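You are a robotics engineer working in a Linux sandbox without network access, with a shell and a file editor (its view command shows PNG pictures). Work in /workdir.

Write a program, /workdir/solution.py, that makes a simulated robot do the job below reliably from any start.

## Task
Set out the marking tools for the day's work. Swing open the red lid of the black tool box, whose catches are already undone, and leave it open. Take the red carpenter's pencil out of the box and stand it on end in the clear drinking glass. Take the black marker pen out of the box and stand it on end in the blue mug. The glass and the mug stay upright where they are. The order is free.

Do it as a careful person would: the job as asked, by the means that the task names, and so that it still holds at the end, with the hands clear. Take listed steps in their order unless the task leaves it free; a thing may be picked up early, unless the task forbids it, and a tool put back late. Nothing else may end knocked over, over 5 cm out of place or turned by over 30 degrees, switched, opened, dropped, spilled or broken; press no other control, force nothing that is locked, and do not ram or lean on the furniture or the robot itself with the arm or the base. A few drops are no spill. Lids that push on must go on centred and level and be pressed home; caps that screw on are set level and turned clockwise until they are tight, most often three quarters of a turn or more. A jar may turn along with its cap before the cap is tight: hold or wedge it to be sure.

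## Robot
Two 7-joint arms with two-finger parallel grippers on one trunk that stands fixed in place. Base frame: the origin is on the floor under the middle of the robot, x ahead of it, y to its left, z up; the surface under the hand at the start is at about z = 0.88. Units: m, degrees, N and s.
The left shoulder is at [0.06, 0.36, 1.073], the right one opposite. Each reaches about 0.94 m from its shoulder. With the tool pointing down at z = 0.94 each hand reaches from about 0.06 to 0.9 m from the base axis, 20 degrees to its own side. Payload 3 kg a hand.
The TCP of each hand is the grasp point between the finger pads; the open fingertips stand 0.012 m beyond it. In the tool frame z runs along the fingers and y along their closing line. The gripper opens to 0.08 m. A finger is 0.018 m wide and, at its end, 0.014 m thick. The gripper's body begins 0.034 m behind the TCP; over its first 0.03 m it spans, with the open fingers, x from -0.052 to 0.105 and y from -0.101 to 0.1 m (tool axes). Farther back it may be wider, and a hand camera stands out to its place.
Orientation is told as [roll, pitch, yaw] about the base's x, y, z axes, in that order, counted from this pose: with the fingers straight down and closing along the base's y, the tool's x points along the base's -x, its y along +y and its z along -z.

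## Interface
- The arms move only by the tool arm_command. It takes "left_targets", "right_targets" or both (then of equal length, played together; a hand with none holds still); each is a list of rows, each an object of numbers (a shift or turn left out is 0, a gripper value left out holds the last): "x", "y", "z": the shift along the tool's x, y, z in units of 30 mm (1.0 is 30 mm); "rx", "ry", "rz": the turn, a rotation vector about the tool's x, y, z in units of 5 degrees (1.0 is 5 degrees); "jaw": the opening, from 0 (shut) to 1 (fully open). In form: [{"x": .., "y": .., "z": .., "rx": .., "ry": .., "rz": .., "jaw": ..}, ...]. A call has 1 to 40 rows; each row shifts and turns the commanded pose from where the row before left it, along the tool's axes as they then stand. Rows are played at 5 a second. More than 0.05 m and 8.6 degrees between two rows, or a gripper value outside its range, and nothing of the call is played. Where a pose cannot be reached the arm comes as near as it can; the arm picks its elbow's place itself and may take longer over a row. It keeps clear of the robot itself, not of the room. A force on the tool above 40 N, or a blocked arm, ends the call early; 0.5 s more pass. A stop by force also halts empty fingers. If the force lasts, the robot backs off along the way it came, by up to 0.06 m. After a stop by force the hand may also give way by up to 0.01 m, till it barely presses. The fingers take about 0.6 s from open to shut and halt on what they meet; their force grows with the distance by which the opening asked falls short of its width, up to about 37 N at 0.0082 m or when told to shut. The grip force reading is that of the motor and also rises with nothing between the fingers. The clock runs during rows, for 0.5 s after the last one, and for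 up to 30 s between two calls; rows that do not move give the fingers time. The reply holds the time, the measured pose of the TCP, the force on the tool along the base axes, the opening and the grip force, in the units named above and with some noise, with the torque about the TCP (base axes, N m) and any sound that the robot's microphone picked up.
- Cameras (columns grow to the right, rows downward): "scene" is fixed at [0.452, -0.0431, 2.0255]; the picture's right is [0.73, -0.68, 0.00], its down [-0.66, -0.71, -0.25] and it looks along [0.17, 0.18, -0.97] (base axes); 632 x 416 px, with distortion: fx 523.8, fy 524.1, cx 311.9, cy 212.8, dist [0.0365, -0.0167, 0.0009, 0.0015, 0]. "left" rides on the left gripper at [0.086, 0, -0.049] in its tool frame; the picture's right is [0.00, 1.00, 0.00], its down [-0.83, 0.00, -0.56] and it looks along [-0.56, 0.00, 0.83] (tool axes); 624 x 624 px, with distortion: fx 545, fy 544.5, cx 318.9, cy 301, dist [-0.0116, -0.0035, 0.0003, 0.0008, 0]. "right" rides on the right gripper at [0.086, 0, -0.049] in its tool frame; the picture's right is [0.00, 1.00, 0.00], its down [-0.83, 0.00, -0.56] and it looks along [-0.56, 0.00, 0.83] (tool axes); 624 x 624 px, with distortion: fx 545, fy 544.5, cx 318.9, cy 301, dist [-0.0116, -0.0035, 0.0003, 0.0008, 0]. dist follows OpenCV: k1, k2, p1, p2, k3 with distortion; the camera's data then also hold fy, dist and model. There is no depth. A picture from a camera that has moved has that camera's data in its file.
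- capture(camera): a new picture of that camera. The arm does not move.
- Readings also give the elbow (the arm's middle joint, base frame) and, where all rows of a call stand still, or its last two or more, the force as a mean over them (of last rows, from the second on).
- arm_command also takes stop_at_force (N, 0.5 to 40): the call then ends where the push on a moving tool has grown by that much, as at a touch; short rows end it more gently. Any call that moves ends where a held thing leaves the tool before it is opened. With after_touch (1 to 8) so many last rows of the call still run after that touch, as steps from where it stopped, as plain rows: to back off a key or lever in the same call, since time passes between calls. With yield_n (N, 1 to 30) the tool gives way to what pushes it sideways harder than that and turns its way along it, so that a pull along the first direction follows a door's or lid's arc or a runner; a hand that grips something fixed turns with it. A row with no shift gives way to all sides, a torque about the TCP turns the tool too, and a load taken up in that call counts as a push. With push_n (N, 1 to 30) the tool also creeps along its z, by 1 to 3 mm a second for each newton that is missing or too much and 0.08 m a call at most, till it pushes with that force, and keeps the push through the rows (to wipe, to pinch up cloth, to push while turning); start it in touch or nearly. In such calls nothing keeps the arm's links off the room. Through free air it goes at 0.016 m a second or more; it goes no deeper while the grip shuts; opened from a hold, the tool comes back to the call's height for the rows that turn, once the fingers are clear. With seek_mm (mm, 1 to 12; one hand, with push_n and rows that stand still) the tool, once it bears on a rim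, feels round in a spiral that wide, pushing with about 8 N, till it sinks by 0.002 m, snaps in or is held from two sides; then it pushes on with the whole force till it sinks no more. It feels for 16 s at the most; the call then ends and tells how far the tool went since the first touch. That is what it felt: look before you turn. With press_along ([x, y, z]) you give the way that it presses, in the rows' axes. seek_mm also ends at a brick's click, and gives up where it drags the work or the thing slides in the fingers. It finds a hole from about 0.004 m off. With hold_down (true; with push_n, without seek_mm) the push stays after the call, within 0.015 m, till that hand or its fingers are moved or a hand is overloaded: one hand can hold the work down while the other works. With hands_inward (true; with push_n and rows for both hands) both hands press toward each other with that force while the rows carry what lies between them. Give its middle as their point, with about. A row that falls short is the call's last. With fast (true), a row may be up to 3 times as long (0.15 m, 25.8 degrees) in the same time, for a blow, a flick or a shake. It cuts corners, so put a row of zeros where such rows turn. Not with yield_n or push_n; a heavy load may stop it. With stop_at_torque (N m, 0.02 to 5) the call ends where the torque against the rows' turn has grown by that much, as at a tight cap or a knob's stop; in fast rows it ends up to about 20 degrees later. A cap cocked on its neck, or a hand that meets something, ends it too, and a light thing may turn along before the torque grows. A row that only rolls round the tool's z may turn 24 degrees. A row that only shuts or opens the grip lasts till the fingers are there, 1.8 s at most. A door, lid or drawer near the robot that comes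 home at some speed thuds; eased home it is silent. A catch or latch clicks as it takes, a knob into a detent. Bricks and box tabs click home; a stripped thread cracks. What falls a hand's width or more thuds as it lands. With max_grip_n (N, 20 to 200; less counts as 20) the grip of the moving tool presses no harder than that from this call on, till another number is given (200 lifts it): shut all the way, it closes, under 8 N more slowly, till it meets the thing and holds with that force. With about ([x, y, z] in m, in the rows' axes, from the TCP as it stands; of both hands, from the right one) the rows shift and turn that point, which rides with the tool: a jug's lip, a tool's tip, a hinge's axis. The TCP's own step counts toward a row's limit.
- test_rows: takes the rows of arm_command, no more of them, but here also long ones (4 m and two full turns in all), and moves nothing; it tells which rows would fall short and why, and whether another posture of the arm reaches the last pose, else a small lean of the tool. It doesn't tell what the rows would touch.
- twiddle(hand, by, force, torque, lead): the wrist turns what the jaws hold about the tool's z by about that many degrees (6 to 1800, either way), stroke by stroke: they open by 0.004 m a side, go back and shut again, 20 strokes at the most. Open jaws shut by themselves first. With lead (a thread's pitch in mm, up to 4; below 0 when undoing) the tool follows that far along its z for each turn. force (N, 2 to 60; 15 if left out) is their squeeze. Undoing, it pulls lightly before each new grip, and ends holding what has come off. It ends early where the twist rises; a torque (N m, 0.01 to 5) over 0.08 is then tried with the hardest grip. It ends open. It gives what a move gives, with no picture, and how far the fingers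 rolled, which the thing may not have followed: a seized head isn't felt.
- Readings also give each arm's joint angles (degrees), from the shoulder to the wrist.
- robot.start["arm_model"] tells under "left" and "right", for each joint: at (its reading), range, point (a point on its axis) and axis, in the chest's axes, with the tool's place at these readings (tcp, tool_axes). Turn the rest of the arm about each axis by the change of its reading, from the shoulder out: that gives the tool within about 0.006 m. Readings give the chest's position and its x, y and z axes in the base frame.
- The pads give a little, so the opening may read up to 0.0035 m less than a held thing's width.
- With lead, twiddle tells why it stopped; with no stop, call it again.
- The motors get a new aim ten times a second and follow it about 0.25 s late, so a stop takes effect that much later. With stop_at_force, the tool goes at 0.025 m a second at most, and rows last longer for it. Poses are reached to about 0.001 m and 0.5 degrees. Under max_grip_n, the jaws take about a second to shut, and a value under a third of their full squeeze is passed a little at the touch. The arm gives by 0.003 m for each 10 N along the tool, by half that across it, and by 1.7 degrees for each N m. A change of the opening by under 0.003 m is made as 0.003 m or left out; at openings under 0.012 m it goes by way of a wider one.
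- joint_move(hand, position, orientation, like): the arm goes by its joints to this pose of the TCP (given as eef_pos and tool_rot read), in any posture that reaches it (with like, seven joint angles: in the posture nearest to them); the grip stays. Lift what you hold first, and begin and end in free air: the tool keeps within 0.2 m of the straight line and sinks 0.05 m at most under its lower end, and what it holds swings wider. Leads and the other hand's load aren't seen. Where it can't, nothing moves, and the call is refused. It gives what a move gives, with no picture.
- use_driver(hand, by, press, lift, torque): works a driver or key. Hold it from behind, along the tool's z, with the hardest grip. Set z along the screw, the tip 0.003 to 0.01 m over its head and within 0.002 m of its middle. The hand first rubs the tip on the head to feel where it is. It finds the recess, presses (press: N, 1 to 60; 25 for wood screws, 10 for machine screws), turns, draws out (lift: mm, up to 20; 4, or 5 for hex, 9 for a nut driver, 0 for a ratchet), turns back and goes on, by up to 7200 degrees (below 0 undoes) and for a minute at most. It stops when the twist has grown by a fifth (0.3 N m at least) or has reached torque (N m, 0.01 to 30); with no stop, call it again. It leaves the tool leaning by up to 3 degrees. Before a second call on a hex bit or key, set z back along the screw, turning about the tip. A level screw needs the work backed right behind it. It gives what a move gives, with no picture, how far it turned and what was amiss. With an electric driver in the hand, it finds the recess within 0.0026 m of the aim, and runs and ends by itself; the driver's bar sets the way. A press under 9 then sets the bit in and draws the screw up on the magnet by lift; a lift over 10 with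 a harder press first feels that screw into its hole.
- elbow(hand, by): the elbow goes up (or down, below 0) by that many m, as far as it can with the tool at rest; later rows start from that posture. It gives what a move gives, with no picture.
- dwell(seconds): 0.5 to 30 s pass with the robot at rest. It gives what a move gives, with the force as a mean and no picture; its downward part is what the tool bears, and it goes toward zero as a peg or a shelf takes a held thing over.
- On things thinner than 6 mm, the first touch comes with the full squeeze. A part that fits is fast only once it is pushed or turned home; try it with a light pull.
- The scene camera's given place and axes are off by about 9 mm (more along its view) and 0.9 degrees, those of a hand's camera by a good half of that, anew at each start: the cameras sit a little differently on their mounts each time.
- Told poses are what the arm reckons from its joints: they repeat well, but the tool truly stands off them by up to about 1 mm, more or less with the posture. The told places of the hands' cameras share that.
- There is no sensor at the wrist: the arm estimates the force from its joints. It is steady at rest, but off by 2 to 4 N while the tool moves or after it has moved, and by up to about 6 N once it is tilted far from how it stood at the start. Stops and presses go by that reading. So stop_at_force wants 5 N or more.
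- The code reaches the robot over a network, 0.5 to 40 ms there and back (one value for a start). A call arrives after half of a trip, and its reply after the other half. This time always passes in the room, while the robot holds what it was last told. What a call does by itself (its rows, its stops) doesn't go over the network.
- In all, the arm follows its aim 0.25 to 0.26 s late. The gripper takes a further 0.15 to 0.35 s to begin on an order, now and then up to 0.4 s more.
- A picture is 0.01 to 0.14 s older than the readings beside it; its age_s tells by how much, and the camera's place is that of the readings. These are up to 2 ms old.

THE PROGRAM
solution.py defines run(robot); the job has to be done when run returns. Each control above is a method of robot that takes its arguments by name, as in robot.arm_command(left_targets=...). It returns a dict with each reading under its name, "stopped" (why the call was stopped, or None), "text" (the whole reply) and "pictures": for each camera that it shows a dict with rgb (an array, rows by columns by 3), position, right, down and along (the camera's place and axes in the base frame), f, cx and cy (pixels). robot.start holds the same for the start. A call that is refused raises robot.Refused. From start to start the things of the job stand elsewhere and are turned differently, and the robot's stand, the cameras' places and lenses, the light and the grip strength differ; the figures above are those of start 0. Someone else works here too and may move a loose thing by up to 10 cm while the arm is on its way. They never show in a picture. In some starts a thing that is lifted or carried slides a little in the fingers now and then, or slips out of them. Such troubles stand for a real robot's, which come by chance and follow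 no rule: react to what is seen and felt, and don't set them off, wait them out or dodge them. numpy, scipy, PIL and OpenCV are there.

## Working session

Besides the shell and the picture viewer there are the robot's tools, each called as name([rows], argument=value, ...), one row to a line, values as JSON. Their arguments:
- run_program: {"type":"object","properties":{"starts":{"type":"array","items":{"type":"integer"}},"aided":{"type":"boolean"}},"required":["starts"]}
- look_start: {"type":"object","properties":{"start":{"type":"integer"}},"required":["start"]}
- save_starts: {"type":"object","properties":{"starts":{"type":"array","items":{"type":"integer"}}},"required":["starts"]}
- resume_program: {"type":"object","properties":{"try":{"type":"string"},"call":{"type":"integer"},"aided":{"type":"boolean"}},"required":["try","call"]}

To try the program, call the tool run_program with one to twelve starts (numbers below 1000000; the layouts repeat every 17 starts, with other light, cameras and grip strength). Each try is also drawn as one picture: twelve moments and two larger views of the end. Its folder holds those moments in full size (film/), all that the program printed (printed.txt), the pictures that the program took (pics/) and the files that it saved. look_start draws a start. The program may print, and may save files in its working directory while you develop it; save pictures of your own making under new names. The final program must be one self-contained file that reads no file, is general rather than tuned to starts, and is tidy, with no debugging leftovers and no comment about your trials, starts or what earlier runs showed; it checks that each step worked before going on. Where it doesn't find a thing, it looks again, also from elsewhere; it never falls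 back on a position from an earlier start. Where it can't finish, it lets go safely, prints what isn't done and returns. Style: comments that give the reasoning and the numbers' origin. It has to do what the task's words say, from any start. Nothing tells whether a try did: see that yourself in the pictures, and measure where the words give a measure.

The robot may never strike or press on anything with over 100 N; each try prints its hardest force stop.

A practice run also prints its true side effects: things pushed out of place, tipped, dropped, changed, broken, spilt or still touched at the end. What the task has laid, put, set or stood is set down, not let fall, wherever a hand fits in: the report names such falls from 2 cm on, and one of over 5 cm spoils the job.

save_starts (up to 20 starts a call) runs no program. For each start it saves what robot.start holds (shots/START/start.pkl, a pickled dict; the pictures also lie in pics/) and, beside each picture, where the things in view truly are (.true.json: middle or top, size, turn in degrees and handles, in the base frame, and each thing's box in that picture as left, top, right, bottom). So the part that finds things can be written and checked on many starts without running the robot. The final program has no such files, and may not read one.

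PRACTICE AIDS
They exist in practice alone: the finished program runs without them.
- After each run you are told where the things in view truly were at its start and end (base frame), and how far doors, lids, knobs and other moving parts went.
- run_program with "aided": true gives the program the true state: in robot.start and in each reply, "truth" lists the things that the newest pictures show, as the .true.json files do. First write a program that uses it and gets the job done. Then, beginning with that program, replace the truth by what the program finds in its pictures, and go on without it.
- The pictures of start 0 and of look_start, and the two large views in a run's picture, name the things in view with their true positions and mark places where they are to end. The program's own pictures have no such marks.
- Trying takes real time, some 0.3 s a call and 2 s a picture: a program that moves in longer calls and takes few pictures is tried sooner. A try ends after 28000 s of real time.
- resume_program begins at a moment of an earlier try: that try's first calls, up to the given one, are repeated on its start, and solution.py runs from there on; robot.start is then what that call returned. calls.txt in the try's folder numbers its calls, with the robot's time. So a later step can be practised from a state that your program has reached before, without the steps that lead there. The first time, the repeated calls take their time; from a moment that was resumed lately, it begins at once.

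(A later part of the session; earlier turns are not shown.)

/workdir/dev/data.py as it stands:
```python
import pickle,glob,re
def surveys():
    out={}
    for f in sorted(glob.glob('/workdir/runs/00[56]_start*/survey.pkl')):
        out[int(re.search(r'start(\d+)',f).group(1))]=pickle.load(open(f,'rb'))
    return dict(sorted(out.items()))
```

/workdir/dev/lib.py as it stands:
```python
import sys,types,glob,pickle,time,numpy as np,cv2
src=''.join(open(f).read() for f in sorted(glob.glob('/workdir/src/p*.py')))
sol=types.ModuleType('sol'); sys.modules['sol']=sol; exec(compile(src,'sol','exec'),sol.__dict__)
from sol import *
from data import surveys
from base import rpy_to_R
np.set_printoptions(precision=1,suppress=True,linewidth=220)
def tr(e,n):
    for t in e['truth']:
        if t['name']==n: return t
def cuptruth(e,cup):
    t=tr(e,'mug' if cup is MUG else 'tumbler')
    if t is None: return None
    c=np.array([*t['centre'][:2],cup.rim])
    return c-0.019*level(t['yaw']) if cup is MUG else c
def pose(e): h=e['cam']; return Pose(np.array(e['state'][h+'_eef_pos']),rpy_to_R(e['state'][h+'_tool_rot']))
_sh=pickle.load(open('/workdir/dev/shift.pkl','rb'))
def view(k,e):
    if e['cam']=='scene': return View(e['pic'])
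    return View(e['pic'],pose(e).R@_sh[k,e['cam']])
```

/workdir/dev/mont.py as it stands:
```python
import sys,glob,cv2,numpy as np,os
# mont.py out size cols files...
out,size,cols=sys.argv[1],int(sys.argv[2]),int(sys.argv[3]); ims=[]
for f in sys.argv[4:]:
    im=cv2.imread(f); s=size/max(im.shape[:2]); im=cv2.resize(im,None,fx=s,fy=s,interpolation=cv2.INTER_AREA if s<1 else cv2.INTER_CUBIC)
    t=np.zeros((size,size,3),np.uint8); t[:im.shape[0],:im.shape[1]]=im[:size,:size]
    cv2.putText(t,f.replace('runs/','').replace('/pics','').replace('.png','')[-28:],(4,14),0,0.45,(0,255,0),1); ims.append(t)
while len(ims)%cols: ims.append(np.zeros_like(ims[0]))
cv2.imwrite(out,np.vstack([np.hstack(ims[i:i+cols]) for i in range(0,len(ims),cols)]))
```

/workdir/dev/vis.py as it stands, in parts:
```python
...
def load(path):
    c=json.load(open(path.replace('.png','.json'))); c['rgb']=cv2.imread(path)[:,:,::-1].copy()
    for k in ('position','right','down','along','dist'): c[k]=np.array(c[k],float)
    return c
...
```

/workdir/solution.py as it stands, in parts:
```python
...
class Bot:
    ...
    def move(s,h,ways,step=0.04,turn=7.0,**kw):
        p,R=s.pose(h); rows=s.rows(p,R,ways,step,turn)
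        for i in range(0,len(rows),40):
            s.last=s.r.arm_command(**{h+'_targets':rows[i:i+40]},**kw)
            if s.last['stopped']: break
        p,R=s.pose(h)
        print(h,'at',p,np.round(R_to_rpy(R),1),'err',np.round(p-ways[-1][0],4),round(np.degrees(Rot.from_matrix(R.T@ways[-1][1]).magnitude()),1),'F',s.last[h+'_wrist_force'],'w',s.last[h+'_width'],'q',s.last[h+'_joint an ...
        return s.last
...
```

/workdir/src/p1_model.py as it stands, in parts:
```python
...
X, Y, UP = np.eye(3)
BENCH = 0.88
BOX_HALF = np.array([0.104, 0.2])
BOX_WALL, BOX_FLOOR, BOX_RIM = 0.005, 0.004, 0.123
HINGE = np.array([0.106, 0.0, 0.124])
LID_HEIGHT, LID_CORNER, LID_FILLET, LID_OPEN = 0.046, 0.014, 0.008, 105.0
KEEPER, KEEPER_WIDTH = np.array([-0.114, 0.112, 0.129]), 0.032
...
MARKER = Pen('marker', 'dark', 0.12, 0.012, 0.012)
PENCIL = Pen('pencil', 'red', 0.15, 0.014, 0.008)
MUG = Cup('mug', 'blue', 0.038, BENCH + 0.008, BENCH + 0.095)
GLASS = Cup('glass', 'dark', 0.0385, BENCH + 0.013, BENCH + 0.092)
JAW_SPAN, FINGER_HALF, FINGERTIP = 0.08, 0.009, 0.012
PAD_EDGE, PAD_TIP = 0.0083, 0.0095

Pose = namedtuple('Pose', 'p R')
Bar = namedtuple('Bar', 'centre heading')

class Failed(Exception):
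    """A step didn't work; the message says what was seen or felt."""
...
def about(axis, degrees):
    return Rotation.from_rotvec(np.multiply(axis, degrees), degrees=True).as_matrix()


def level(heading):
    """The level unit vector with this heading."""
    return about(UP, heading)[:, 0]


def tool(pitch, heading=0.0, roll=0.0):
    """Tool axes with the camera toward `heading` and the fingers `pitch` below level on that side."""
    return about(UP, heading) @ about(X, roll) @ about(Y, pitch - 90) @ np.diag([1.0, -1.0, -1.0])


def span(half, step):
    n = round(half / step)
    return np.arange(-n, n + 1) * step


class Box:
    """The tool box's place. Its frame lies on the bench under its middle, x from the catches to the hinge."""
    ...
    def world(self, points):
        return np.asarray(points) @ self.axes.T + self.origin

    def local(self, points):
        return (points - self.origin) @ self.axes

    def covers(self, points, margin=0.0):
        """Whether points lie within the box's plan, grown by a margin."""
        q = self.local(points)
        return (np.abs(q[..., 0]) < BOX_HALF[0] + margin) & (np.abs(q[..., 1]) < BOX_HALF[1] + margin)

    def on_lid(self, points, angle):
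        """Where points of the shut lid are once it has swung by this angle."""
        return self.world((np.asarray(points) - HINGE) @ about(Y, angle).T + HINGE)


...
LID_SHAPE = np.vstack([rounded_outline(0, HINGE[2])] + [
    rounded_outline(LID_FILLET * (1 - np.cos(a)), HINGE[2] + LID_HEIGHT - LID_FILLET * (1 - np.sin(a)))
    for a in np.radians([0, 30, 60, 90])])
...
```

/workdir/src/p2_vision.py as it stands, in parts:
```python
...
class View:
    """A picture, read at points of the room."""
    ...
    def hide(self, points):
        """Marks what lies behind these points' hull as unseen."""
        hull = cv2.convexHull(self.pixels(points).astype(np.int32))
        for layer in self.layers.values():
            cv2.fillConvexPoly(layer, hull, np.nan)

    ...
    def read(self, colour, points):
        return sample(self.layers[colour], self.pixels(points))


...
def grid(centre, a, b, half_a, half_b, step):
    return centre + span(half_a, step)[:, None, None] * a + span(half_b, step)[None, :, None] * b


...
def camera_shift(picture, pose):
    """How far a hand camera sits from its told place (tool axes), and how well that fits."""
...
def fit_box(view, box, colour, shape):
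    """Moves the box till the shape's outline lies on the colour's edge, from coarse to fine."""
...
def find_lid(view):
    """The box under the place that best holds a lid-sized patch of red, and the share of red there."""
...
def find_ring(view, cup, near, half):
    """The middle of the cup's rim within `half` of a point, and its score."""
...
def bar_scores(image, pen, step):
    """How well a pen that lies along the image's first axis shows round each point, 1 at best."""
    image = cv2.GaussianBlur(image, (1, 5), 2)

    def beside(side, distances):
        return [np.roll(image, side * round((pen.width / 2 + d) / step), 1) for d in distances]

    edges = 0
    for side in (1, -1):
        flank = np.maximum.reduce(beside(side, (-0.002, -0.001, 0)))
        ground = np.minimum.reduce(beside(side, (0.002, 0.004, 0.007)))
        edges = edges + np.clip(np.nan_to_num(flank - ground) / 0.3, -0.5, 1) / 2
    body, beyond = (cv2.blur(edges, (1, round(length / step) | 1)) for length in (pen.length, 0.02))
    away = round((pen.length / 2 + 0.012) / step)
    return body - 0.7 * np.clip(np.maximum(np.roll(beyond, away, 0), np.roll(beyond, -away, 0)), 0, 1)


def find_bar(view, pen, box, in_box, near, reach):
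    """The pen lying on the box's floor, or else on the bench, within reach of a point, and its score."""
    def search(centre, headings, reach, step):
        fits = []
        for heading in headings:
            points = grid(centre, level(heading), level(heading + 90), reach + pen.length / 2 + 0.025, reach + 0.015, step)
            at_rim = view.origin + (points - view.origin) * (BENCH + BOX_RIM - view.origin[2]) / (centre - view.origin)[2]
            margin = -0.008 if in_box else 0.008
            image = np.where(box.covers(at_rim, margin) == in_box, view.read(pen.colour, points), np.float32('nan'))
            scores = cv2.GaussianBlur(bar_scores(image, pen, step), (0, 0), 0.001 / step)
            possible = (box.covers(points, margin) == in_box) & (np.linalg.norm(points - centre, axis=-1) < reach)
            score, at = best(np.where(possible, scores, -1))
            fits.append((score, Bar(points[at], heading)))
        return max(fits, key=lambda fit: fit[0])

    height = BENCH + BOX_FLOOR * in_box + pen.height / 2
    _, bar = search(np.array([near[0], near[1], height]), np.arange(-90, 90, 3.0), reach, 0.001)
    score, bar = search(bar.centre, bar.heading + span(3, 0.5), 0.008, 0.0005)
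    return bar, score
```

View /workdir/view/a.png

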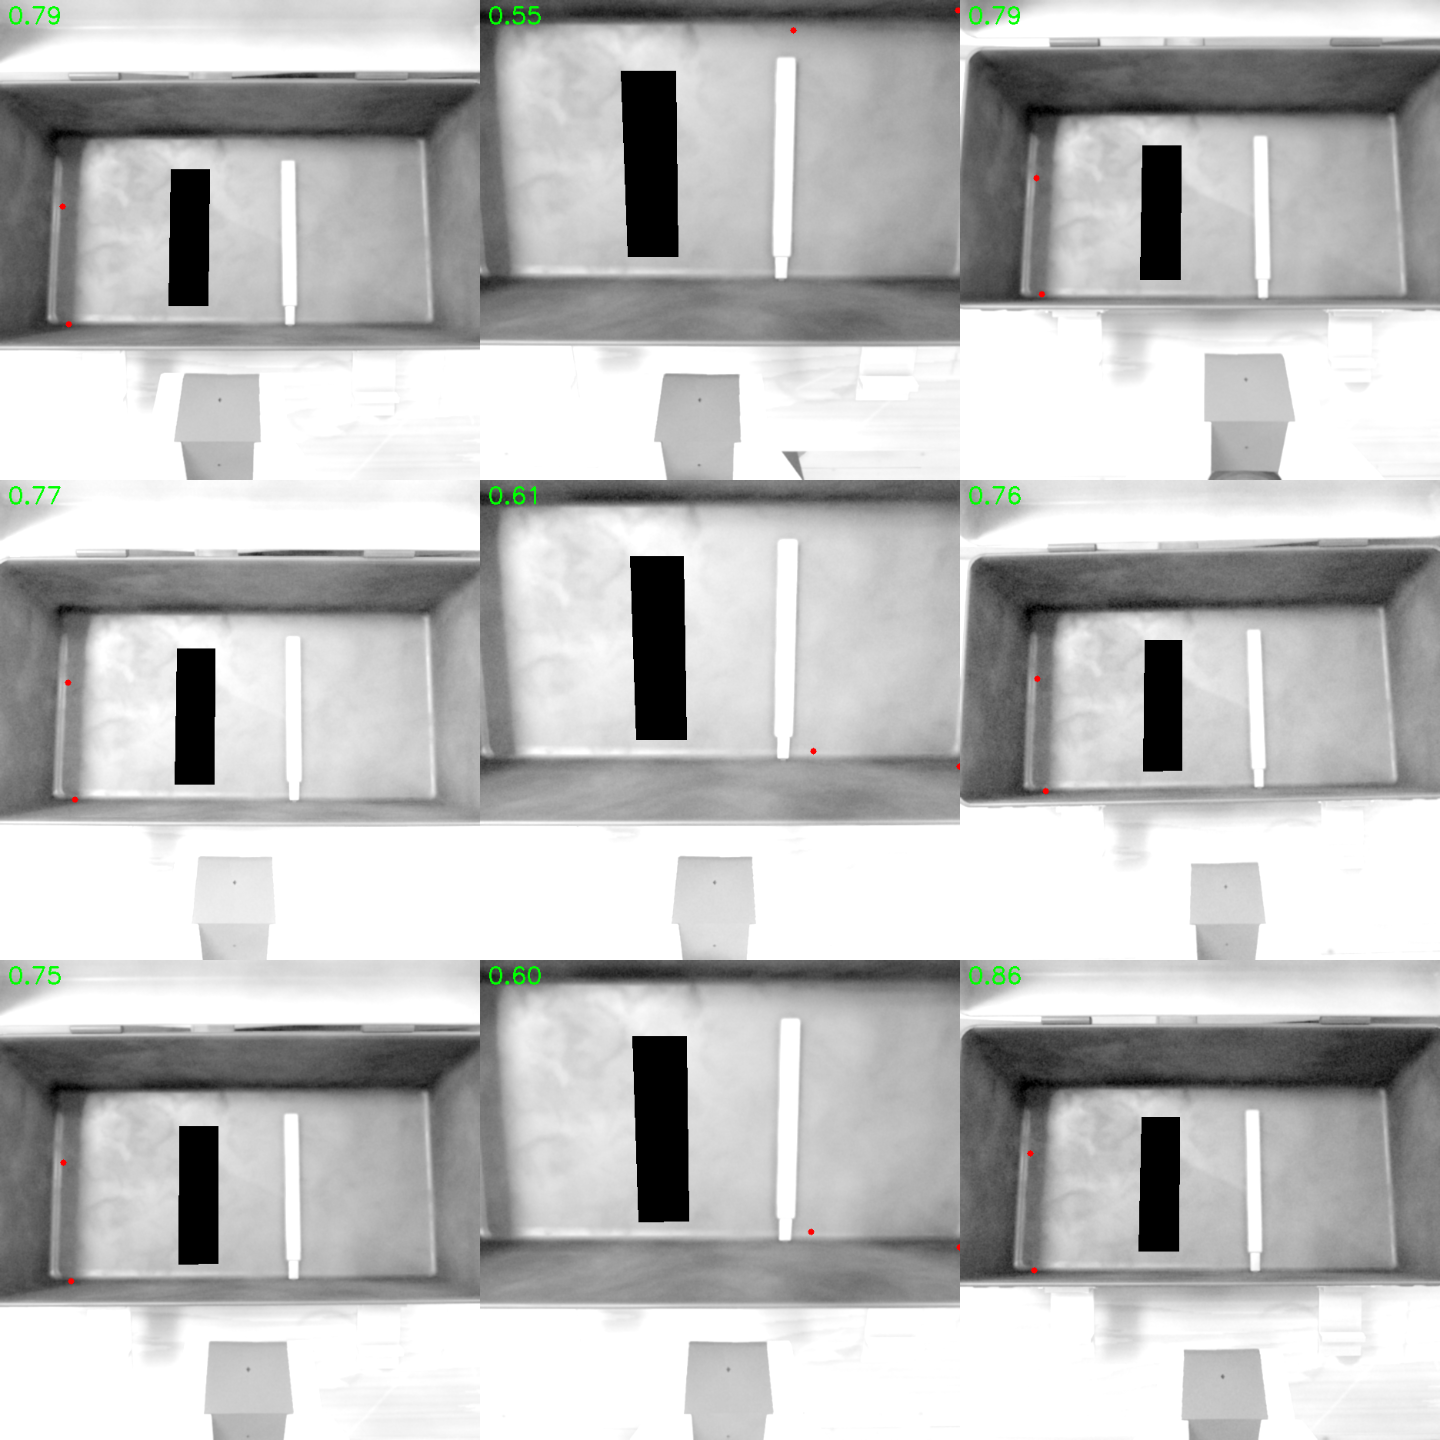

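```bash
cd /workdir/dev; python3 - <<'E'
p='/workdir/src/p2_vision.py'; s=open(p).read()
i=s.index('    edges = 0\n'); j=s.index('def find_bar')
s=s[:i]+'''    scores, away = 0, round((pen.length / 2 + 0.012) / step)
    for side in (1, -1):
        flank = np.maximum.reduce(beside(side, (-0.002, -0.001, 0)))
        ground = np.minimum.reduce(beside(side, (0.002, 0.004, 0.007)))
        edge = np.clip(np.nan_to_num(flank - ground) / 0.3, -0.5, 1)
        body, beyond = (cv2.blur(edge, (1, round(length / step) | 1)) for length in (pen.length, 0.02))
        scores = scores + body - np.clip(np.maximum(np.roll(beyond, away, 0), np.roll(beyond, -away, 0)), 0, 1)
    return scores / 2


'''+s[j:]
open(p,'w').write(s)
E
cat > t9.py <<'E'
from lib import *
S=surveys()
for k,s in S.items():
    H=np.array(tr(s['start'],'tool box lid')['pivot']); b=Box(H[0]-0.106,H[1],0); out=[]
    for e in s['log']:
        v=view(k,e); t=time.time()
        if e['tag'] in('inside','inside2'):
            pen,n=(MARKER,'marker pen')
            bar,sc=find_bar(v,pen,b,True,b.origin,0.2); T=tr(e,n)
            w=view(k,e); w.hide(np.array(T['centre'])+np.array([[i*.07,j*.02,0] for i in(-1,1) for j in(-1,1)]))
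            fb,fs=find_bar(w,pen,b,True,b.origin,0.2)
            out.append(f'{(bar.centre-T["centre"])[:2]*1e3} {bar.heading:.1f} {sc:.2f} ({fs:.2f} {b.local(fb.centre)[:2]*100} {fb.heading})')
    print(k,*out,round(time.time()-t,1))
E
python3 t9.py
```

```text
0 [-0.5  1. ] -1.0 0.92 (0.75 [-4.  17.8] 6.0) [0. 1.] -0.5 0.93 (0.50 [ 9.6 11.7] -77.0) [-0.5 -1. ] -1.0 0.90 (0.72 [-3.4 17.6] 5.5) 5.0
1 [0.5 2. ] 0.5 0.87 (0.70 [-3.7 17.9] 5.5) [1.  1.5] 0.0 0.88 (0.58 [-4.2 17.9] 4.0) [-4.5 -1. ] 0.5 0.86 (0.65 [-4.2 17.7] 7.0) 4.9
2 [ 3.  -2.5] 0.0 0.86 (0.70 [-3.4 17.5] 5.5) [2.5 1. ] 0.0 0.88 (0.55 [ -9.6 -13.8] 83.5) [-0.5 -0.5] 1.0 0.84 (0.64 [-3.7 17.6] 6.5) 6.0
3 [-4.   1.5] -1.0 0.92 (0.72 [-4.1 18. ] 5.0) [-2.5  0.5] -1.0 0.93 (0.70 [ 9.6 11.9] -80.0) [1. 4.] -1.0 0.90 (0.74 [-3.3 18.3] 5.0) 5.0
4 [1. 1.] 0.0 0.87 (0.67 [-3.7 17.8] 6.0) [1.  0.5] 0.0 0.88 (0.52 [-4.  17.7] 4.5) [-0.5  4.5] 0.5 0.85 (0.67 [-3.8 18.4] 7.0) 4.6
5 [-2.5  2. ] -1.0 0.92 (0.74 [-4.2 17.9] 6.0) [-1.5  1. ] -1.0 0.93 (0.65 [-4.6 17.8] 4.5) [0. 4.] -1.0 0.90 (0.74 [-3.8 18.2] 6.0) 6.1
6 [2.5 3.5] 0.5 0.87 (0.71 [-3.9 18.1] 6.0) [2.5 2.5] 0.0 0.88 (0.51 [ -9.6 -13.8] 84.5) [-2.5  1. ] 0.5 0.86 (0.83 [-4.  17.8] 5.5) 5.3
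7 [-2. -1.] -1.0 0.91 (0.70 [-3.8 17.6] 5.0) [-0.5 -0. ] -0.5 0.92 (0.62 [ 9.6 12.1] -78.5) [-0.5  4. ] -1.0 0.89 (0.69 [-3.4 18.2] 5.0) 5.8
12 [-0.  -3.5] -1.0 0.91 (0.69 [-3.7 17.2] 5.5) [ 1.5 -3. ] -0.5 0.91 (0.66 [-4.2 17.3] 4.5) [ 2.  -1.5] -0.5 0.86 (0.73 [-3.7 17.6] 6.5) 4.8
16 [-2.  -2.5] 0.5 0.87 (0.75 [-4.1 17.4] 5.5) [-2.  -1.5] 0.0 0.89 (0.61 [ 9.6 12.1] -78.5) [-2.5  0.5] 0.0 0.86 (0.79 [-3.5 17.7] 4.5) 5.4
```

```bash
cd /workdir/dev; python3 - <<'E'
p='/workdir/src/p2_vision.py'; s=open(p).read()
s=s.replace('''        scores = scores + body - np.clip(''','''        beyond = cv2.dilate(beyond, np.ones((1, round(0.016 / step) | 1), np.uint8))
        scores = scores + body - np.clip(''')
s=s.replace('''            possible = (box.covers(points, margin) == in_box) & (np.linalg.norm(points - centre, axis=-1) < reach)
''','''            possible = np.linalg.norm(points - centre, axis=-1) < reach
            for end in (-0.5, 0.5):
                possible &= box.covers(points + end * pen.length * level(heading)) == in_box
''')
open(p,'w').write(s)
E
python3 t9.py
```

```text
0 [-1.   0.5] 2.0 0.83 (0.32 [-4.6 16.9] -15.0) [-0.5  1. ] 0.5 0.83 (0.32 [ 4.8 16.8] -20.5) [-0.5 -1.5] 1.5 0.82 (0.30 [-4.5 16.6] -15.0) 6.4
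1 [0.5 2. ] 0.5 0.81 (0.30 [-4.6 16.9] -16.0) [1.  1.5] 0.0 0.81 (0.39 [-4.1 17.5] 9.0) [-3.5 -1. ] 0.0 0.79 (0.29 [-4.6 16.6] -15.5) 6.2
2 [ 3.  -2.5] 0.0 0.80 (0.30 [-4.6 16.5] -17.0) [2.  0.5] 0.0 0.79 (0.35 [-4.1 17.3] 11.5) [ 0. -1.] 0.5 0.80 (0.31 [-4.5 16.7] -15.0) 6.7
3 [-4.  1.] 1.5 0.85 (0.27 [-4.6 17.1] -14.5) [-3.   0.5] 0.5 0.85 (0.30 [ 4.7 17.5] -18.0) [0.5 3.5] 1.5 0.82 (0.30 [-4.3 17.3] -15.0) 6.1
4 [1.  0.5] 0.0 0.81 (0.32 [-4.6 16.8] -15.0) [0.5 0.5] 0.0 0.80 (0.31 [ 4.7 16.8] -20.0) [-0.   4.5] 0.5 0.78 (0.31 [-4.6 17.3] -15.5) 6.8
5 [-2.5  1.5] 1.5 0.83 (0.29 [-4.6 16.9] -15.0) [-1.5  1. ] 1.0 0.84 (0.45 [-4.4 17.4] 11.0) [0.  3.5] 1.5 0.82 (0.28 [-4.4 17.1] -15.0) 7.0
6 [3.5 3.5] 0.0 0.80 (0.31 [-4.7 17.2] -17.0) [2.5 2.5] 0.0 0.81 (0.38 [-4.3 17.5] 10.5) [-1.5  1. ] 0.5 0.77 (0.31 [-4.6 16.9] -16.0) 5.6
7 [-2.5 -1. ] 2.0 0.83 (0.29 [-4.6 16.5] -14.5) [-1.  0.] 1.0 0.83 (0.42 [-4.4 17.2] 10.5) [0.  3.5] 1.5 0.81 (0.29 [-4.5 17.2] -15.0) 6.5
12 [ 0.  -3.5] 2.0 0.83 (0.28 [-4.6 16.2] -14.5) [ 1.5 -3.5] -0.5 0.83 (0.39 [-4.4 16.9] 11.5) [ 2.  -2.5] 2.0 0.79 (0.29 [-4.3 16.5] -14.0) 6.6
16 [-1.5 -2.5] 0.0 0.82 (0.29 [-4.6 16.3] -14.5) [-2.  -1.5] 0.0 0.81 (0.41 [-4.4 17. ] 10.5) [-1.5 -0. ] -0.5 0.80 (0.29 [-4.6 16.8] -16.0) 7.1
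```

```bash
cd /workdir/src; cat > p3_arm.py <<'E'
# ---------------------------------------------------------------- moving

class Arm:
    """One arm with its gripper and camera. `readings` is the newest reply, shared by both arms."""

    def __init__(self, robot, name, readings):
        self.robot, self.name, self.readings = robot, name, readings
        self.side = 1 if name == 'left' else -1
        self.camera_shift = np.zeros(3)

    @property
    def pose(self):
        turn = Rotation.from_euler('xyz', self.readings[f'{self.name}_tool_rot'], degrees=True).as_matrix()
        return Pose(np.array(self.readings[f'{self.name}_eef_pos']), turn @ np.diag([-1.0, 1.0, -1.0]))

    @property
    def width(self):
        return self.readings[f'{self.name}_width']

    def bearing(self, point):
        """The heading from the shoulder to a point."""
        return np.degrees(np.arctan2(point[1] - self.side * SHOULDER[1], point[0] - SHOULDER[0]))

    def lean_and_heading(self, R):
        """Tool axes as a lean from straight down (rotation vector) and the camera's heading."""
        axis = np.cross(-UP, R[:, 2])
        lean = axis / (np.linalg.norm(axis) + 1e-12) * np.degrees(np.arccos(np.clip(-R[2, 2], -1, 1)))
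        x = about(lean, -1) @ R[:, 0]
        heading = self.side * np.degrees(np.arctan2(x[1], x[0]))
        return np.append(lean, self.side * ((heading + 80) % 360 - 80))

    def rows(self, poses, step, turn):
        rows, here = [], self.pose
        for start, goal in zip([here, *poses], poses):
            first = self.lean_and_heading(start.R)
            way, swing = goal.p - start.p, self.lean_and_heading(goal.R) - first
            count = int(max(np.linalg.norm(way) / step, (np.linalg.norm(swing[:3]) + abs(swing[3])) / turn)) + 1
            for share in np.arange(1, count + 1) / count:
                *lean, heading = first + share * swing
                there = Pose(start.p + share * way, about(lean, 1) @ tool(90, heading))
                shift = here.R.T @ (there.p - here.p) / 0.03
                twist = Rotation.from_matrix(here.R.T @ there.R).as_rotvec(degrees=True) / 5
                rows.append(dict(zip(('x', 'y', 'z', 'rx', 'ry', 'rz'), map(float, (*shift, *twist)))))
                here = there
        return rows

    def play(self, rows, **options):
        """Plays the rows and gives the reason if they were stopped."""
        for first in range(0, len(rows), 40):
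            reply = self.robot.arm_command(**{f'{self.name}_targets': rows[first:first + 40]}, **options)
            self.readings.update(reply)
            if reply['stopped']:
                return reply['stopped']
        return None

    def go(self, *poses, step=0.03, **options):
        """Goes through the poses in straight lines, and fails unless it arrives."""
        stopped = self.play(self.rows(poses, step, 7), **options)
        if stopped:
            raise Failed(f'the {self.name} arm was {stopped}')
        off = Rotation.from_matrix(self.pose.R.T @ poses[-1].R).magnitude()
        if np.linalg.norm(self.pose.p - poses[-1].p) > 0.008 or np.degrees(off) > 4:
            raise Failed(f'the {self.name} arm fell short of its pose')

    def shifted(self, way):
        return Pose(self.pose.p + way, self.pose.R)

    def feel(self, way):
        """Creeps along this way till it touches something; tells whether it did."""
        return bool(self.play(self.rows([self.shifted(way)], 0.002, 7), stop_at_force=TOUCH))

    def reaches(self, *poses):
        reply = self.robot.test_rows(**{f'{self.name}_targets': self.rows(poses, 0.1, 30)})
        return 'every row is in reach' in reply['text']

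    def grip(self, opening, force=200):
        self.play([{'jaw': opening / JAW_SPAN}], max_grip_n=force)

    def holds(self):
        return 0.004 < self.width < 0.018

    def look(self):
        picture = self.robot.capture(camera=self.name)['pictures'][self.name]
        p, R = self.pose
        view = View(picture, R @ self.camera_shift)
        for side in (1, -1):
            view.hide(p + finger_points(self.width, side) @ R.T)
        return view

    def calibrate(self):
        self.grip(0)
        picture = self.robot.capture(camera=self.name)['pictures'][self.name]
        shift, score = camera_shift(picture, self.pose)
        if score > 0.8:
            self.camera_shift = shift
        return score > 0.8

    def lookout(self, out=SHOULDER[1]):
        """A high pose from which the camera looks down on the bench, this far out to the arm's side."""
        return Pose(np.array([0.53, self.side * out, BENCH + 0.45]), tool(50))

    def park(self):
        rise = max(BENCH + 0.3 - self.pose.p[2], 0)
        self.go(self.shifted(rise * UP), self.lookout())


E
python3 - <<'E'
p='/workdir/src/p1_model.py'; s=open(p).read()
s=s.replace('''PAD_EDGE, PAD_TIP = 0.0083, 0.0095
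''','''PAD_EDGE, PAD_TIP = 0.0083, 0.0095
SHOULDER = np.array([0.06, 0.36])
TOUCH, GUARD = 6, 12
''')
s+='''def block(xs, ys, zs):
    """Points that fill a block, at most 0.015 apart."""
    axes = [np.linspace(a, b, int(abs(b - a) / 0.015) + 2) for a, b in (xs, ys, zs)]
    return np.array(list(itertools.product(*axes)))


def finger_points(opening, side):
    tip = block((-FINGER_HALF, FINGER_HALF), (0, 0.014), (-0.008, FINGERTIP))
    root = block((-0.011, 0.011), (0, 0.028), (-0.034, -0.02))
    return (np.vstack([tip, root]) + opening / 2 * Y) * [1, side, 1]


HAND_BODY = np.vstack([block((-0.032, 0.032), (-0.101, 0.101), (-0.125, -0.034)),
                       block((-0.052, 0.105), (-0.03, 0.03), (-0.08, -0.034))])


'''
open(p,'w').write(s)
E
cat > p4_job.py <<'E'
# ---------------------------------------------------------------- the job

Grasp = namedtuple('Grasp', 'pose opening')


class Job:
    def __init__(self, robot):
        readings = dict(robot.start)
        self.robot = robot
        self.arms = {arm.side: arm for arm in (Arm(robot, name, readings) for name in ('left', 'right'))}
        self.box = None
        self.cups = {}

    def scene(self):
        return View(self.robot.capture(camera='scene')['pictures']['scene'])

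    def search(self, find, what, first=1):
        """Looks over the bench from one place after another till `find` gives something."""
        for out, side in itertools.product((SHOULDER[1], 0.12, 0.58), (first, -first)):
            arm = self.arms[side]
            arm.go(arm.lookout(out))
            found = find(arm.look())
            arm.go(arm.lookout())
            if found is not None:
                return found
        raise Failed(f'the {what} is nowhere to be seen')

    def get_ready(self):
        for arm in self.arms.values():
            arm.park()
        for arm in self.arms.values():
            for out in (SHOULDER[1], 0.12, 0.58):
                arm.go(arm.lookout(out))
                if arm.calibrate():
                    break
            arm.park()

    def locate_cup(self, cup, first=1):
        def find(view):
            centre, score = find_ring(view, cup, view.origin, 0.32)
            return centre if score > 0.6 else None

        self.cups[cup] = self.search(find, cup.name, first)

    def locate_box(self):
        def find(view):
            box, share = find_lid(view)
            return fit_box(view, box, 'red', LID_SHAPE)[0] if share > 0.7 else None

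        self.box = find(self.scene()) or self.search(find, 'shut lid')

    # ---- the lid

    def keeper_pose(self, arm, angle, off=0.0):
        R = self.box.axes @ tool(28 - 18 * angle / LID_OPEN)
        return Pose(self.box.on_lid(KEEPER * [1, arm.side, 1] - off * X, angle) - R @ [0, 0, 0.012], R)

    def open_lid(self):
        self.locate_box()

        def merit(arm):
            cups = [self.box.local(c) - KEEPER * [1, arm.side, 1] for c in self.cups.values()]
            room = min([np.hypot(max(c[0], 0), c[1]) for c in cups] + [0.15])
            return room, arm.side * self.box.origin[1]

        arm = max(self.arms.values(), key=merit)
        arm.grip(0.052)
        arm.go(Pose(self.box.world([-0.15, arm.side * 0.13, 0.3]), self.box.axes @ tool(45)))
        self.box, share = fit_box(arm.look(), self.box, 'red', LID_SHAPE)
        note('lid', self.box.place, share)
        if share < 0.6:
            raise Failed("the lid's outline isn't where it was seen from afar")
        arm.go(self.keeper_pose(arm, 0, 0.04), step=0.02, stop_at_force=GUARD)
        arm.look()
        arm.go(self.keeper_pose(arm, 0, 0.012), step=0.01, stop_at_force=GUARD)
        if not arm.feel(self.box.axes @ (0.024 * X)):
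            raise Failed("the fingers didn't meet the lid")
        self.box = Box(*(self.box.origin + (arm.pose.p - self.keeper_pose(arm, 0).p))[:2], self.box.yaw)
        note('touched', self.box.place)
        arm.go(self.keeper_pose(arm, 0, 0.001))
        arm.grip(0, force=20)
        for first in range(0, 105, 35):
            if abs(arm.width - KEEPER_WIDTH) > 0.005:
                raise Failed("the fingers don't hold the keeper")
            arm.go(*[self.keeper_pose(arm, min(a, LID_OPEN - 1), 0.001) for a in np.arange(first + 2.5, first + 36, 2.5)])
        arm.grip(0.052)
        arm.go(arm.shifted(-0.07 * arm.pose.R[:, 2]))
        view = self.look_into_box(arm)
        arm.park()
        if not self.lid_is_open(view):
            raise Failed("the lid didn't stay open")

    def look_into_box(self, arm):
        arm.go(Pose(self.box.world([-0.085, arm.side * 0.02, 0.35]), self.box.axes @ tool(50)))
        return arm.look()

    def lid_is_open(self, view):
        sheet = grid(HINGE * [0, 0, 1], X, Y, 0.08, 0.17, 0.01)
        shut, swung = (np.nanmean(view.read('red', self.box.on_lid(sheet, angle))) for angle in (0, LID_OPEN))
        note('lid red', shut, swung)
        return shut < 0.25 and swung > 0.5

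    # ---- picking

    def locate_pen(self, pen, arm):
        bar, score = find_bar(self.look_into_box(arm), pen, self.box, True, self.box.origin, 0.21)
        note(pen.name, bar.centre, bar.heading, score)
        if score > 0.55:
            return bar
        arm.park()

        def find(view):
            for in_box in (False, True):
                bar, score = find_bar(view, pen, self.box, in_box, view.origin + 0.06 * X, 0.3)
                if score > 0.55:
                    return bar
            return None

        return self.search(find, pen.name, -arm.side)

    def room_for(self, points, in_box):
        """How far these points of a hand keep from the box and the cups."""
        q = self.box.local(points)
        low = q[q[:, 2] < BOX_RIM + 0.005]
        if in_box:
            return np.min(BOX_HALF - BOX_WALL - np.abs(low[:, :2]))
        rooms = [np.max(np.abs(low[:, :2]) - BOX_HALF, axis=1).min()]
        for cup, centre in self.cups.items():
            rooms.append(np.linalg.norm((points - centre)[points[:, 2] < cup.rim + 0.01, :2], axis=1).min() - 0.08)
        return min(rooms)

    def plan_grasp(self, arm, pen, bar):
        in_box = self.box.covers(bar.centre)
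        floor, opening, options = bar.centre[2] - pen.height / 2, 0.04, []
        hand = np.vstack([HAND_BODY, finger_points(opening, 1), finger_points(opening, -1)])
        for flip, pitch, slide in itertools.product((0, 180), (90, 80), span(0.04, 0.004)):
            heading = bar.heading + flip
            if (arm.side * (heading - arm.bearing(bar.centre)) + 20) % 360 > 240:
                continue
            R = tool(pitch, heading)
            p = bar.centre + slide * level(heading)
            p[2] = floor - (hand @ R.T)[:, 2].min()
            room = self.room_for(p + hand @ R.T, in_box)
            tail = pen.length / 2 + slide
            if room > 0.004 and tail > 0.05:
                options.append((abs(slide) + 2 * max(0.062 - tail, 0) - 4 * min(room, 0.01) + 0.001 * (90 - pitch),
                                Grasp(Pose(p, R), opening)))
        tried = set()
        for _, grasp in sorted(options, key=lambda option: option[0]):
            key = grasp.pose.R.round(2).tobytes()
            if key not in tried and arm.reaches(self.above(grasp.pose), grasp.pose):
                return grasp
            tried.add(key)
        raise Failed(f'the {arm.name} hand has no room to take the {pen.name}')

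    def above(self, pose):
        return Pose(np.array([*pose.p[:2], BENCH + BOX_RIM + 0.035]), pose.R)

    def pick(self, arm, pen, bar):
        """Takes the lying pen across its length; gives its rear end and direction in tool axes."""
        grasp = self.plan_grasp(arm, pen, bar)
        arm.grip(grasp.opening)
        over = self.above(grasp.pose)
        arm.go(Pose(over.p + 0.1 * UP, over.R), over)
        bar, score = find_bar(arm.look(), pen, self.box, self.box.covers(bar.centre), bar.centre, 0.12)
        note('near', bar.centre, bar.heading, score)
        if score < 0.55:
            raise Failed(f'the {pen.name} is no longer under the hand')
        grasp = self.plan_grasp(arm, pen, bar)
        note('grasp', self.box.local(grasp.pose.p), grasp.pose.R[:, 2])
        arm.go(self.above(grasp.pose))
        arm.go(Pose(grasp.pose.p + 0.014 * UP, grasp.pose.R), step=0.01, stop_at_force=GUARD)
        arm.look()
        arm.feel(-0.02 * UP)
        note('floor', arm.pose.p[2] - grasp.pose.p[2])
        arm.go(arm.shifted(0.001 * UP))
        arm.grip(0)
        p, R = arm.pose
        arm.look()
        arm.go(self.above(arm.pose), step=0.015)
        if not arm.holds():
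            raise Failed(f"the fingers didn't get the {pen.name}")
        back = -np.sign(R[:, 0] @ level(bar.heading)) * level(bar.heading)
        return R.T @ (bar.centre + pen.length / 2 * back - p) * [1, 0, 1], R.T @ back * [1, 0, 1]

    # ---- handing over and standing

    def hand_over(self, giver, taker, pen, end, back):
        s = giver.side
        p = self.box.world([-0.06, s * 0.02 - self.box.origin[1] / 2, 0.25])
        giver.go(Pose(p + 0.02 * UP, giver.pose.R), Pose(p, tool(135, s * 90)), step=0.02)
        giver.look()
        p, R = giver.pose
        end, back = p + R @ end, R @ back / np.linalg.norm(back)
        R = np.column_stack([X, np.cross(-back, X), -back])
        R = Rotation.from_matrix(R).as_matrix()
        taker.grip(0.03)
        taker.go(Pose(end + 0.12 * back, R), Pose(end + 0.04 * back, R))
        taker.look()
        taker.go(Pose(end - OVERLAP * back, R), step=0.005, stop_at_force=GUARD)
        taker.grip(0)
        if not taker.holds():
            raise Failed(f"the {taker.name} hand didn't get the {pen.name}")
        giver.grip(0.036)
        giver.go(giver.shifted(-0.06 * giver.pose.R[:, 2]), step=0.02)
        giver.look()
        giver.park()

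    def stand(self, arm, pen, cup):
        def held(foot, R):
            return Pose(foot - (pen.length - OVERLAP) * R[:, 2], R)

        centre = self.cups[cup]
        heading = arm.bearing(centre) + 180
        upright = tool(90, heading)
        high = BENCH + BOX_RIM + 0.03
        arm.go(held(np.array([*arm.pose.p[:2], high]), upright), held(np.array([*centre[:2], high]), upright), step=0.02)
        for foot_z in (cup.rim + 0.015, cup.floor + 0.02):
            centre, score = find_ring(arm.look(), cup, centre, 0.14)
            note(cup.name, centre, score)
            if score < 0.5:
                raise Failed(f'the {cup.name} is no longer under the hand')
            self.cups[cup] = centre
            arm.go(Pose(np.array([*centre[:2], arm.pose.p[2]]), upright))
            arm.go(held(np.array([*centre[:2], foot_z]), upright), step=0.01, stop_at_force=GUARD)
        arm.look()
        leaning = tool(90, heading, LEAN * arm.side)
        way = -leaning[:, 2] * [1, 1, 0] / np.sin(np.radians(LEAN))
        out = cup.radius - 0.003 - pen.height / 2 - 0.002 - (cup.rim - cup.floor) * np.tan(np.radians(LEAN))
        foot = np.array([*centre[:2], cup.floor]) + out * way
        arm.go(held(foot + 0.012 * UP, leaning), step=0.01, stop_at_force=GUARD)
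        touched = arm.feel(-0.025 * UP)
        note('stood', touched, arm.pose.p[2] - held(foot, leaning).p[2])
        arm.go(arm.shifted(0.001 * UP))
        arm.grip(0.03)
        arm.go(arm.shifted(-0.03 * leaning[:, 2]), arm.shifted(0.1 * UP), step=0.01)
        arm.look()
        arm.park()
        arm.look()

    def set_out(self, pen, cup):
        taker = self.arms[1 if self.cups[cup][1] > self.box.origin[1] else -1]
        giver = self.arms[-taker.side]
        bar = self.locate_pen(pen, giver)
        end, back = self.pick(giver, pen, bar)
        self.hand_over(giver, taker, pen, end, back)
        self.stand(taker, pen, cup)


OVERLAP, LEAN = 0.014, 10


def run(robot):
    job = Job(robot)
    job.get_ready()
    job.locate_cup(GLASS, 1)
    job.locate_cup(MUG, -1)
    job.open_lid()
    for pen, cup in ((MARKER, MUG), (PENCIL, GLASS)):
        for attempt in range(3):
            try:
                job.set_out(pen, cup)
                break
            except Failed as why:
                print(why)
                for arm in job.arms.values():
                    arm.look()
                    arm.park()
E
cat > ../dev/wrap.py <<'E'


# ================= development wrapper (not part of the solution)
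import pickle, traceback, inspect
_LOG = []
_NOTES = []
def note(*a):
    s = ' '.join(np.array2string(np.asarray(x), precision=4, suppress_small=True) if not isinstance(x, str) else x for x in a)
    _LOG.append(dict(call='note', text=s))
class _Spy:
    def __init__(self, robot):
        self._r = robot; self.Refused = robot.Refused
        self.start = {k: v for k, v in robot.start.items() if k != 'truth'}
        _LOG.append(dict(call='start', reply={k: v for k, v in robot.start.items() if k != 'pictures'}))
    def __getattr__(self, name):
        def f(**kw):
            rep = getattr(self._r, name)(**kw)
            where = [fr.function for fr in inspect.stack(0)[1:8]]
            _LOG.append(dict(call=name, where=where, kw={k: (v if not k.endswith('targets') else (len(v), v[0].get('jaw'))) for k, v in kw.items()},
                             reply={k: v for k, v in rep.items() if k != 'pictures'}))
            return {k: v for k, v in rep.items() if k != 'truth'}
        return f
_run = run
def run(robot):
    try:
        _run(_Spy(robot))
    except Exception:
        print(traceback.format_exc()[-600:])
    finally:
        pickle.dump(_LOG, open('log.pkl', 'wb'))
E
cat > ../dev/build.sh <<'E'
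#!/bin/bash
cd /workdir; cat src/p*.py > solution.py; [ "$1" = final ] || cat dev/wrap.py $1 >> solution.py; python3 -m py_compile solution.py && rm -rf __pycache__ && wc -l solution.py
E
chmod +x ../dev/build.sh; ../dev/build.sh
```

```text
696 solution.py
```

run_program(starts=[3], aided=true)

```text
start 3: the program ran to its end; ended at 42 s after 24 calls; force stops 0; side effects: tool box lid is still touched; picture: runs/010_start3/film.png
truly, at the start (base frame, m): tool box lid middle [0.727, 0.0, 1.044], turned to -0.0 degrees (shut 0.0, open 105.0); tumbler middle [0.525, 0.164, 0.926], turned 143.0 degrees; mug middle [0.717, -0.475, 0.927], turned -44.0 degrees
truly, at the end (base frame, m): tool box lid middle [0.733, 0.0, 1.044], turned to -0.0 degrees (shut 0.0, open 105.0); tumbler middle [0.525, 0.164, 0.926], turned 143.0 degrees; mug middle [0.717, -0.475, 0.927], turned -44.0 degrees; right tool box catch middle [0.611, -0.115, 0.96], turned to 100.0 degrees (shut 0.0, open 100.0); tool box middle [0.736, 0.0, 0.941], turned -89.0 degrees; left tool box catch middle [0.606, 0.109, 0.96], turned to 100.0 degrees (shut 0.0, open 100.0); old batten middle [0.91, -0.14, 0.897], turned 94.0 degrees; bench drill chuck middle [0.9, -0.417, 1.096], turned to -0.0 degrees (shut 0.0, open 360.0); dowelled rail middle [0.91, 0.17, 0.896], turned 87.0 degrees
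truly, parts that move: tool box lid turns from 0 (shut) to 105 (open) degrees: -0 at the start, -0 to -0 on the way, -0 at the end; bench drill chuck turns from 0 (shut) to 360 (open) degrees: -0 at the start, -0 to -0 on the way, -0 at the end; right tool box catch turns from 0 (shut) to 100 (open) degrees: 100 at the start, 100 to 100 on the way, 100 at the end; left tool box catch turns from 0 (shut) to 100 (open) degrees: 100 at the start, 100 to 100 on the way, 100 at the end; first old screw head turns from 0 (shut) to 360 (open) degrees: 0 at the start, 0 to 0 on the way, 0 at the end
Traceback (most recent call last):
  File "solution.py", line 692, in run
    _run(_Spy(robot))
    ~~~~^^^^^^^^^^^^^
  File "solution.py", line 656, in run
    job.open_lid()
    ~~~~~~~~~~~~^^
  File "solution.py", line 475, in open_lid
    raise Failed("the fingers didn't meet the lid")
<run_path>.Failed: the fingers didn't meet the lid
```

```bash
cd /workdir; cat > dev/show.py <<'E'
import sys,pickle,glob,numpy as np
L=pickle.load(open(glob.glob(f'/workdir/runs/{sys.argv[1]}*/log.pkl')[0],'rb'))
a=int(sys.argv[2]) if len(sys.argv)>2 else 0; b=int(sys.argv[3]) if len(sys.argv)>3 else 9999
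n=0
for e in L:
    if e['call']=='note':
        if a<=n<=b: print('   #',e['text'])
        continue
    if e['call']=='start': continue
    n+=1
    if not a<=n<=b: continue
    r=e['reply']; w=[x for x in e['where'] if x not in('play','go','<lambda>','run','<module>')][:2]
    if e['call']=='arm_command':
        h='left' if 'left_targets' in e['kw'] else 'right'
        print(n,h[0],w[0],e['kw'][h+'_targets'][0],r[h+'_eef_pos'],r[h+'_tool_rot'],'w',r[h+'_width'],'F',r[h+'_wrist_force'],*(['q',np.round(r[h+'_joint angles']).astype(int).tolist()] if len(sys.argv)>4 else []),(r['stopped'] or '')[:90])
    elif e['call']=='test_rows': print(n,'test',r['text'][:150].replace('\n',' '))
    else: print(n,e['call'],e['kw'],w)
E
python3 dev/show.py 010 0 99 q; python3 dev/mont.py view/a.png 500 4 $(ls runs/010*/pics/*.png | tail -7) runs/010*/film/$(ls runs/010*/film | tail -1)
```

```text
1 l park 33 [0.5296, 0.36, 1.3299] [0.1, 39.9, 179.9] w 0.08 F [-1.0, -0.2, 2.3] q [62, -53, -38, 126, -52, 65, -145] 
2 r park 33 [0.53, -0.36, 1.3295] [-0.2, 40.1, 179.8] w 0.08 F [-1.2, 2.8, 2.5] q [38, -42, -27, 129, -32, 52, -157] 
3 l get_ready 1 [0.5298, 0.3599, 1.3296] [0.2, 39.9, -179.9] w 0.08 F [-1.0, -0.1, 1.1] q [62, -53, -38, 126, -52, 65, -145] 
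4 l grip 1 [0.5295, 0.3603, 1.3301] [-0.1, 40.2, 179.9] w 0.0 F [-1.2, -0.5, 0.8] q [62, -53, -38, 126, -52, 64, -145] 
5 capture {'camera': 'left'} ['calibrate', 'get_ready']
6 l park 2 [0.5295, 0.3603, 1.3301] [-0.1, 40.2, 179.9] w 0.0 F [-1.2, -0.5, 1.0] q [62, -53, -38, 126, -52, 64, -145] 
7 r get_ready 1 [0.5304, -0.3608, 1.3307] [0.0, 40.1, 179.9] w 0.08 F [-0.8, 2.4, 1.2] q [38, -42, -27, 128, -32, 52, -158] 
8 r grip 1 [0.5304, -0.3607, 1.3306] [0.0, 40.1, 179.9] w 0.0 F [-0.8, 2.5, 1.2] q [38, -42, -27, 128, -32, 52, -158] 
9 capture {'camera': 'right'} ['calibrate', 'get_ready']
10 r park 2 [0.5297, -0.3598, 1.3295] [0.0, 40.1, 180.0] w 0.0 F [-1.0, 2.1, 2.3] q [38, -42, -27, 129, -32, 52, -157] 
11 l search 1 [0.5311, 0.3599, 1.3301] [0.3, 39.7, -179.8] w 0.0 F [-1.3, 0.2, 0.5] q [62, -52, -38, 126, -52, 65, -145] 
12 capture {'camera': 'left'} ['look', 'search']
13 l search 1 [0.53, 0.3595, 1.3302] [0.3, 39.8, -179.8] w 0.0 F [-1.7, 0.3, 0.3] q [62, -53, -38, 126, -52, 65, -145] 
14 r search 1 [0.5298, -0.3597, 1.3307] [0.3, 39.7, -179.8] w 0.0 F [-0.2, 1.4, 1.6] q [38, -42, -27, 128, -32, 53, -158] 
15 capture {'camera': 'right'} ['look', 'search']
16 r search 1 [0.5303, -0.3603, 1.3297] [-0.6, 39.9, 179.6] w 0.0 F [-0.9, 1.4, 0.7] q [38, -42, -27, 128, -31, 52, -158] 
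17 capture {'camera': 'scene'} ['scene', 'locate_box']
18 r grip 1 [0.5303, -0.3602, 1.3297] [-0.6, 39.8, 179.6] w 0.0518 F [-0.9, 1.1, 0.4] q [38, -42, -27, 128, -31, 52, -158] 
19 r open_lid 10 [0.5855, -0.1304, 1.1794] [0.2, 44.8, -179.5] w 0.0518 F [-0.2, 1.6, 1.1] q [36, -14, -11, 132, -46, 28, -121] 
20 capture {'camera': 'right'} ['look', 'open_lid']
   # lid [ 0.7326 -0.0002 -0.0075] 0.8571
21 r open_lid 9 [0.5692, -0.1131, 1.0142] [0.3, 62.3, -179.5] w 0.0518 F [0.8, 0.5, 3.3] q [29, -1, -1, 137, -121, 29, -42] 
22 capture {'camera': 'right'} ['look', 'open_lid']
23 r open_lid 3 [0.596, -0.1124, 1.0148] [0.3, 62.2, 179.9] w 0.0518 F [1.0, 0.2, 2.4] q [28, 3, -2, 133, -121, 28, -43] 
24 r feel 12 [0.6189, -0.1122, 1.0139] [0.3, 62.2, -179.8] w 0.0518 F [-2.2, 0.3, 2.5] q [27, 6, -2, 128, -122, 26, -43] 
```

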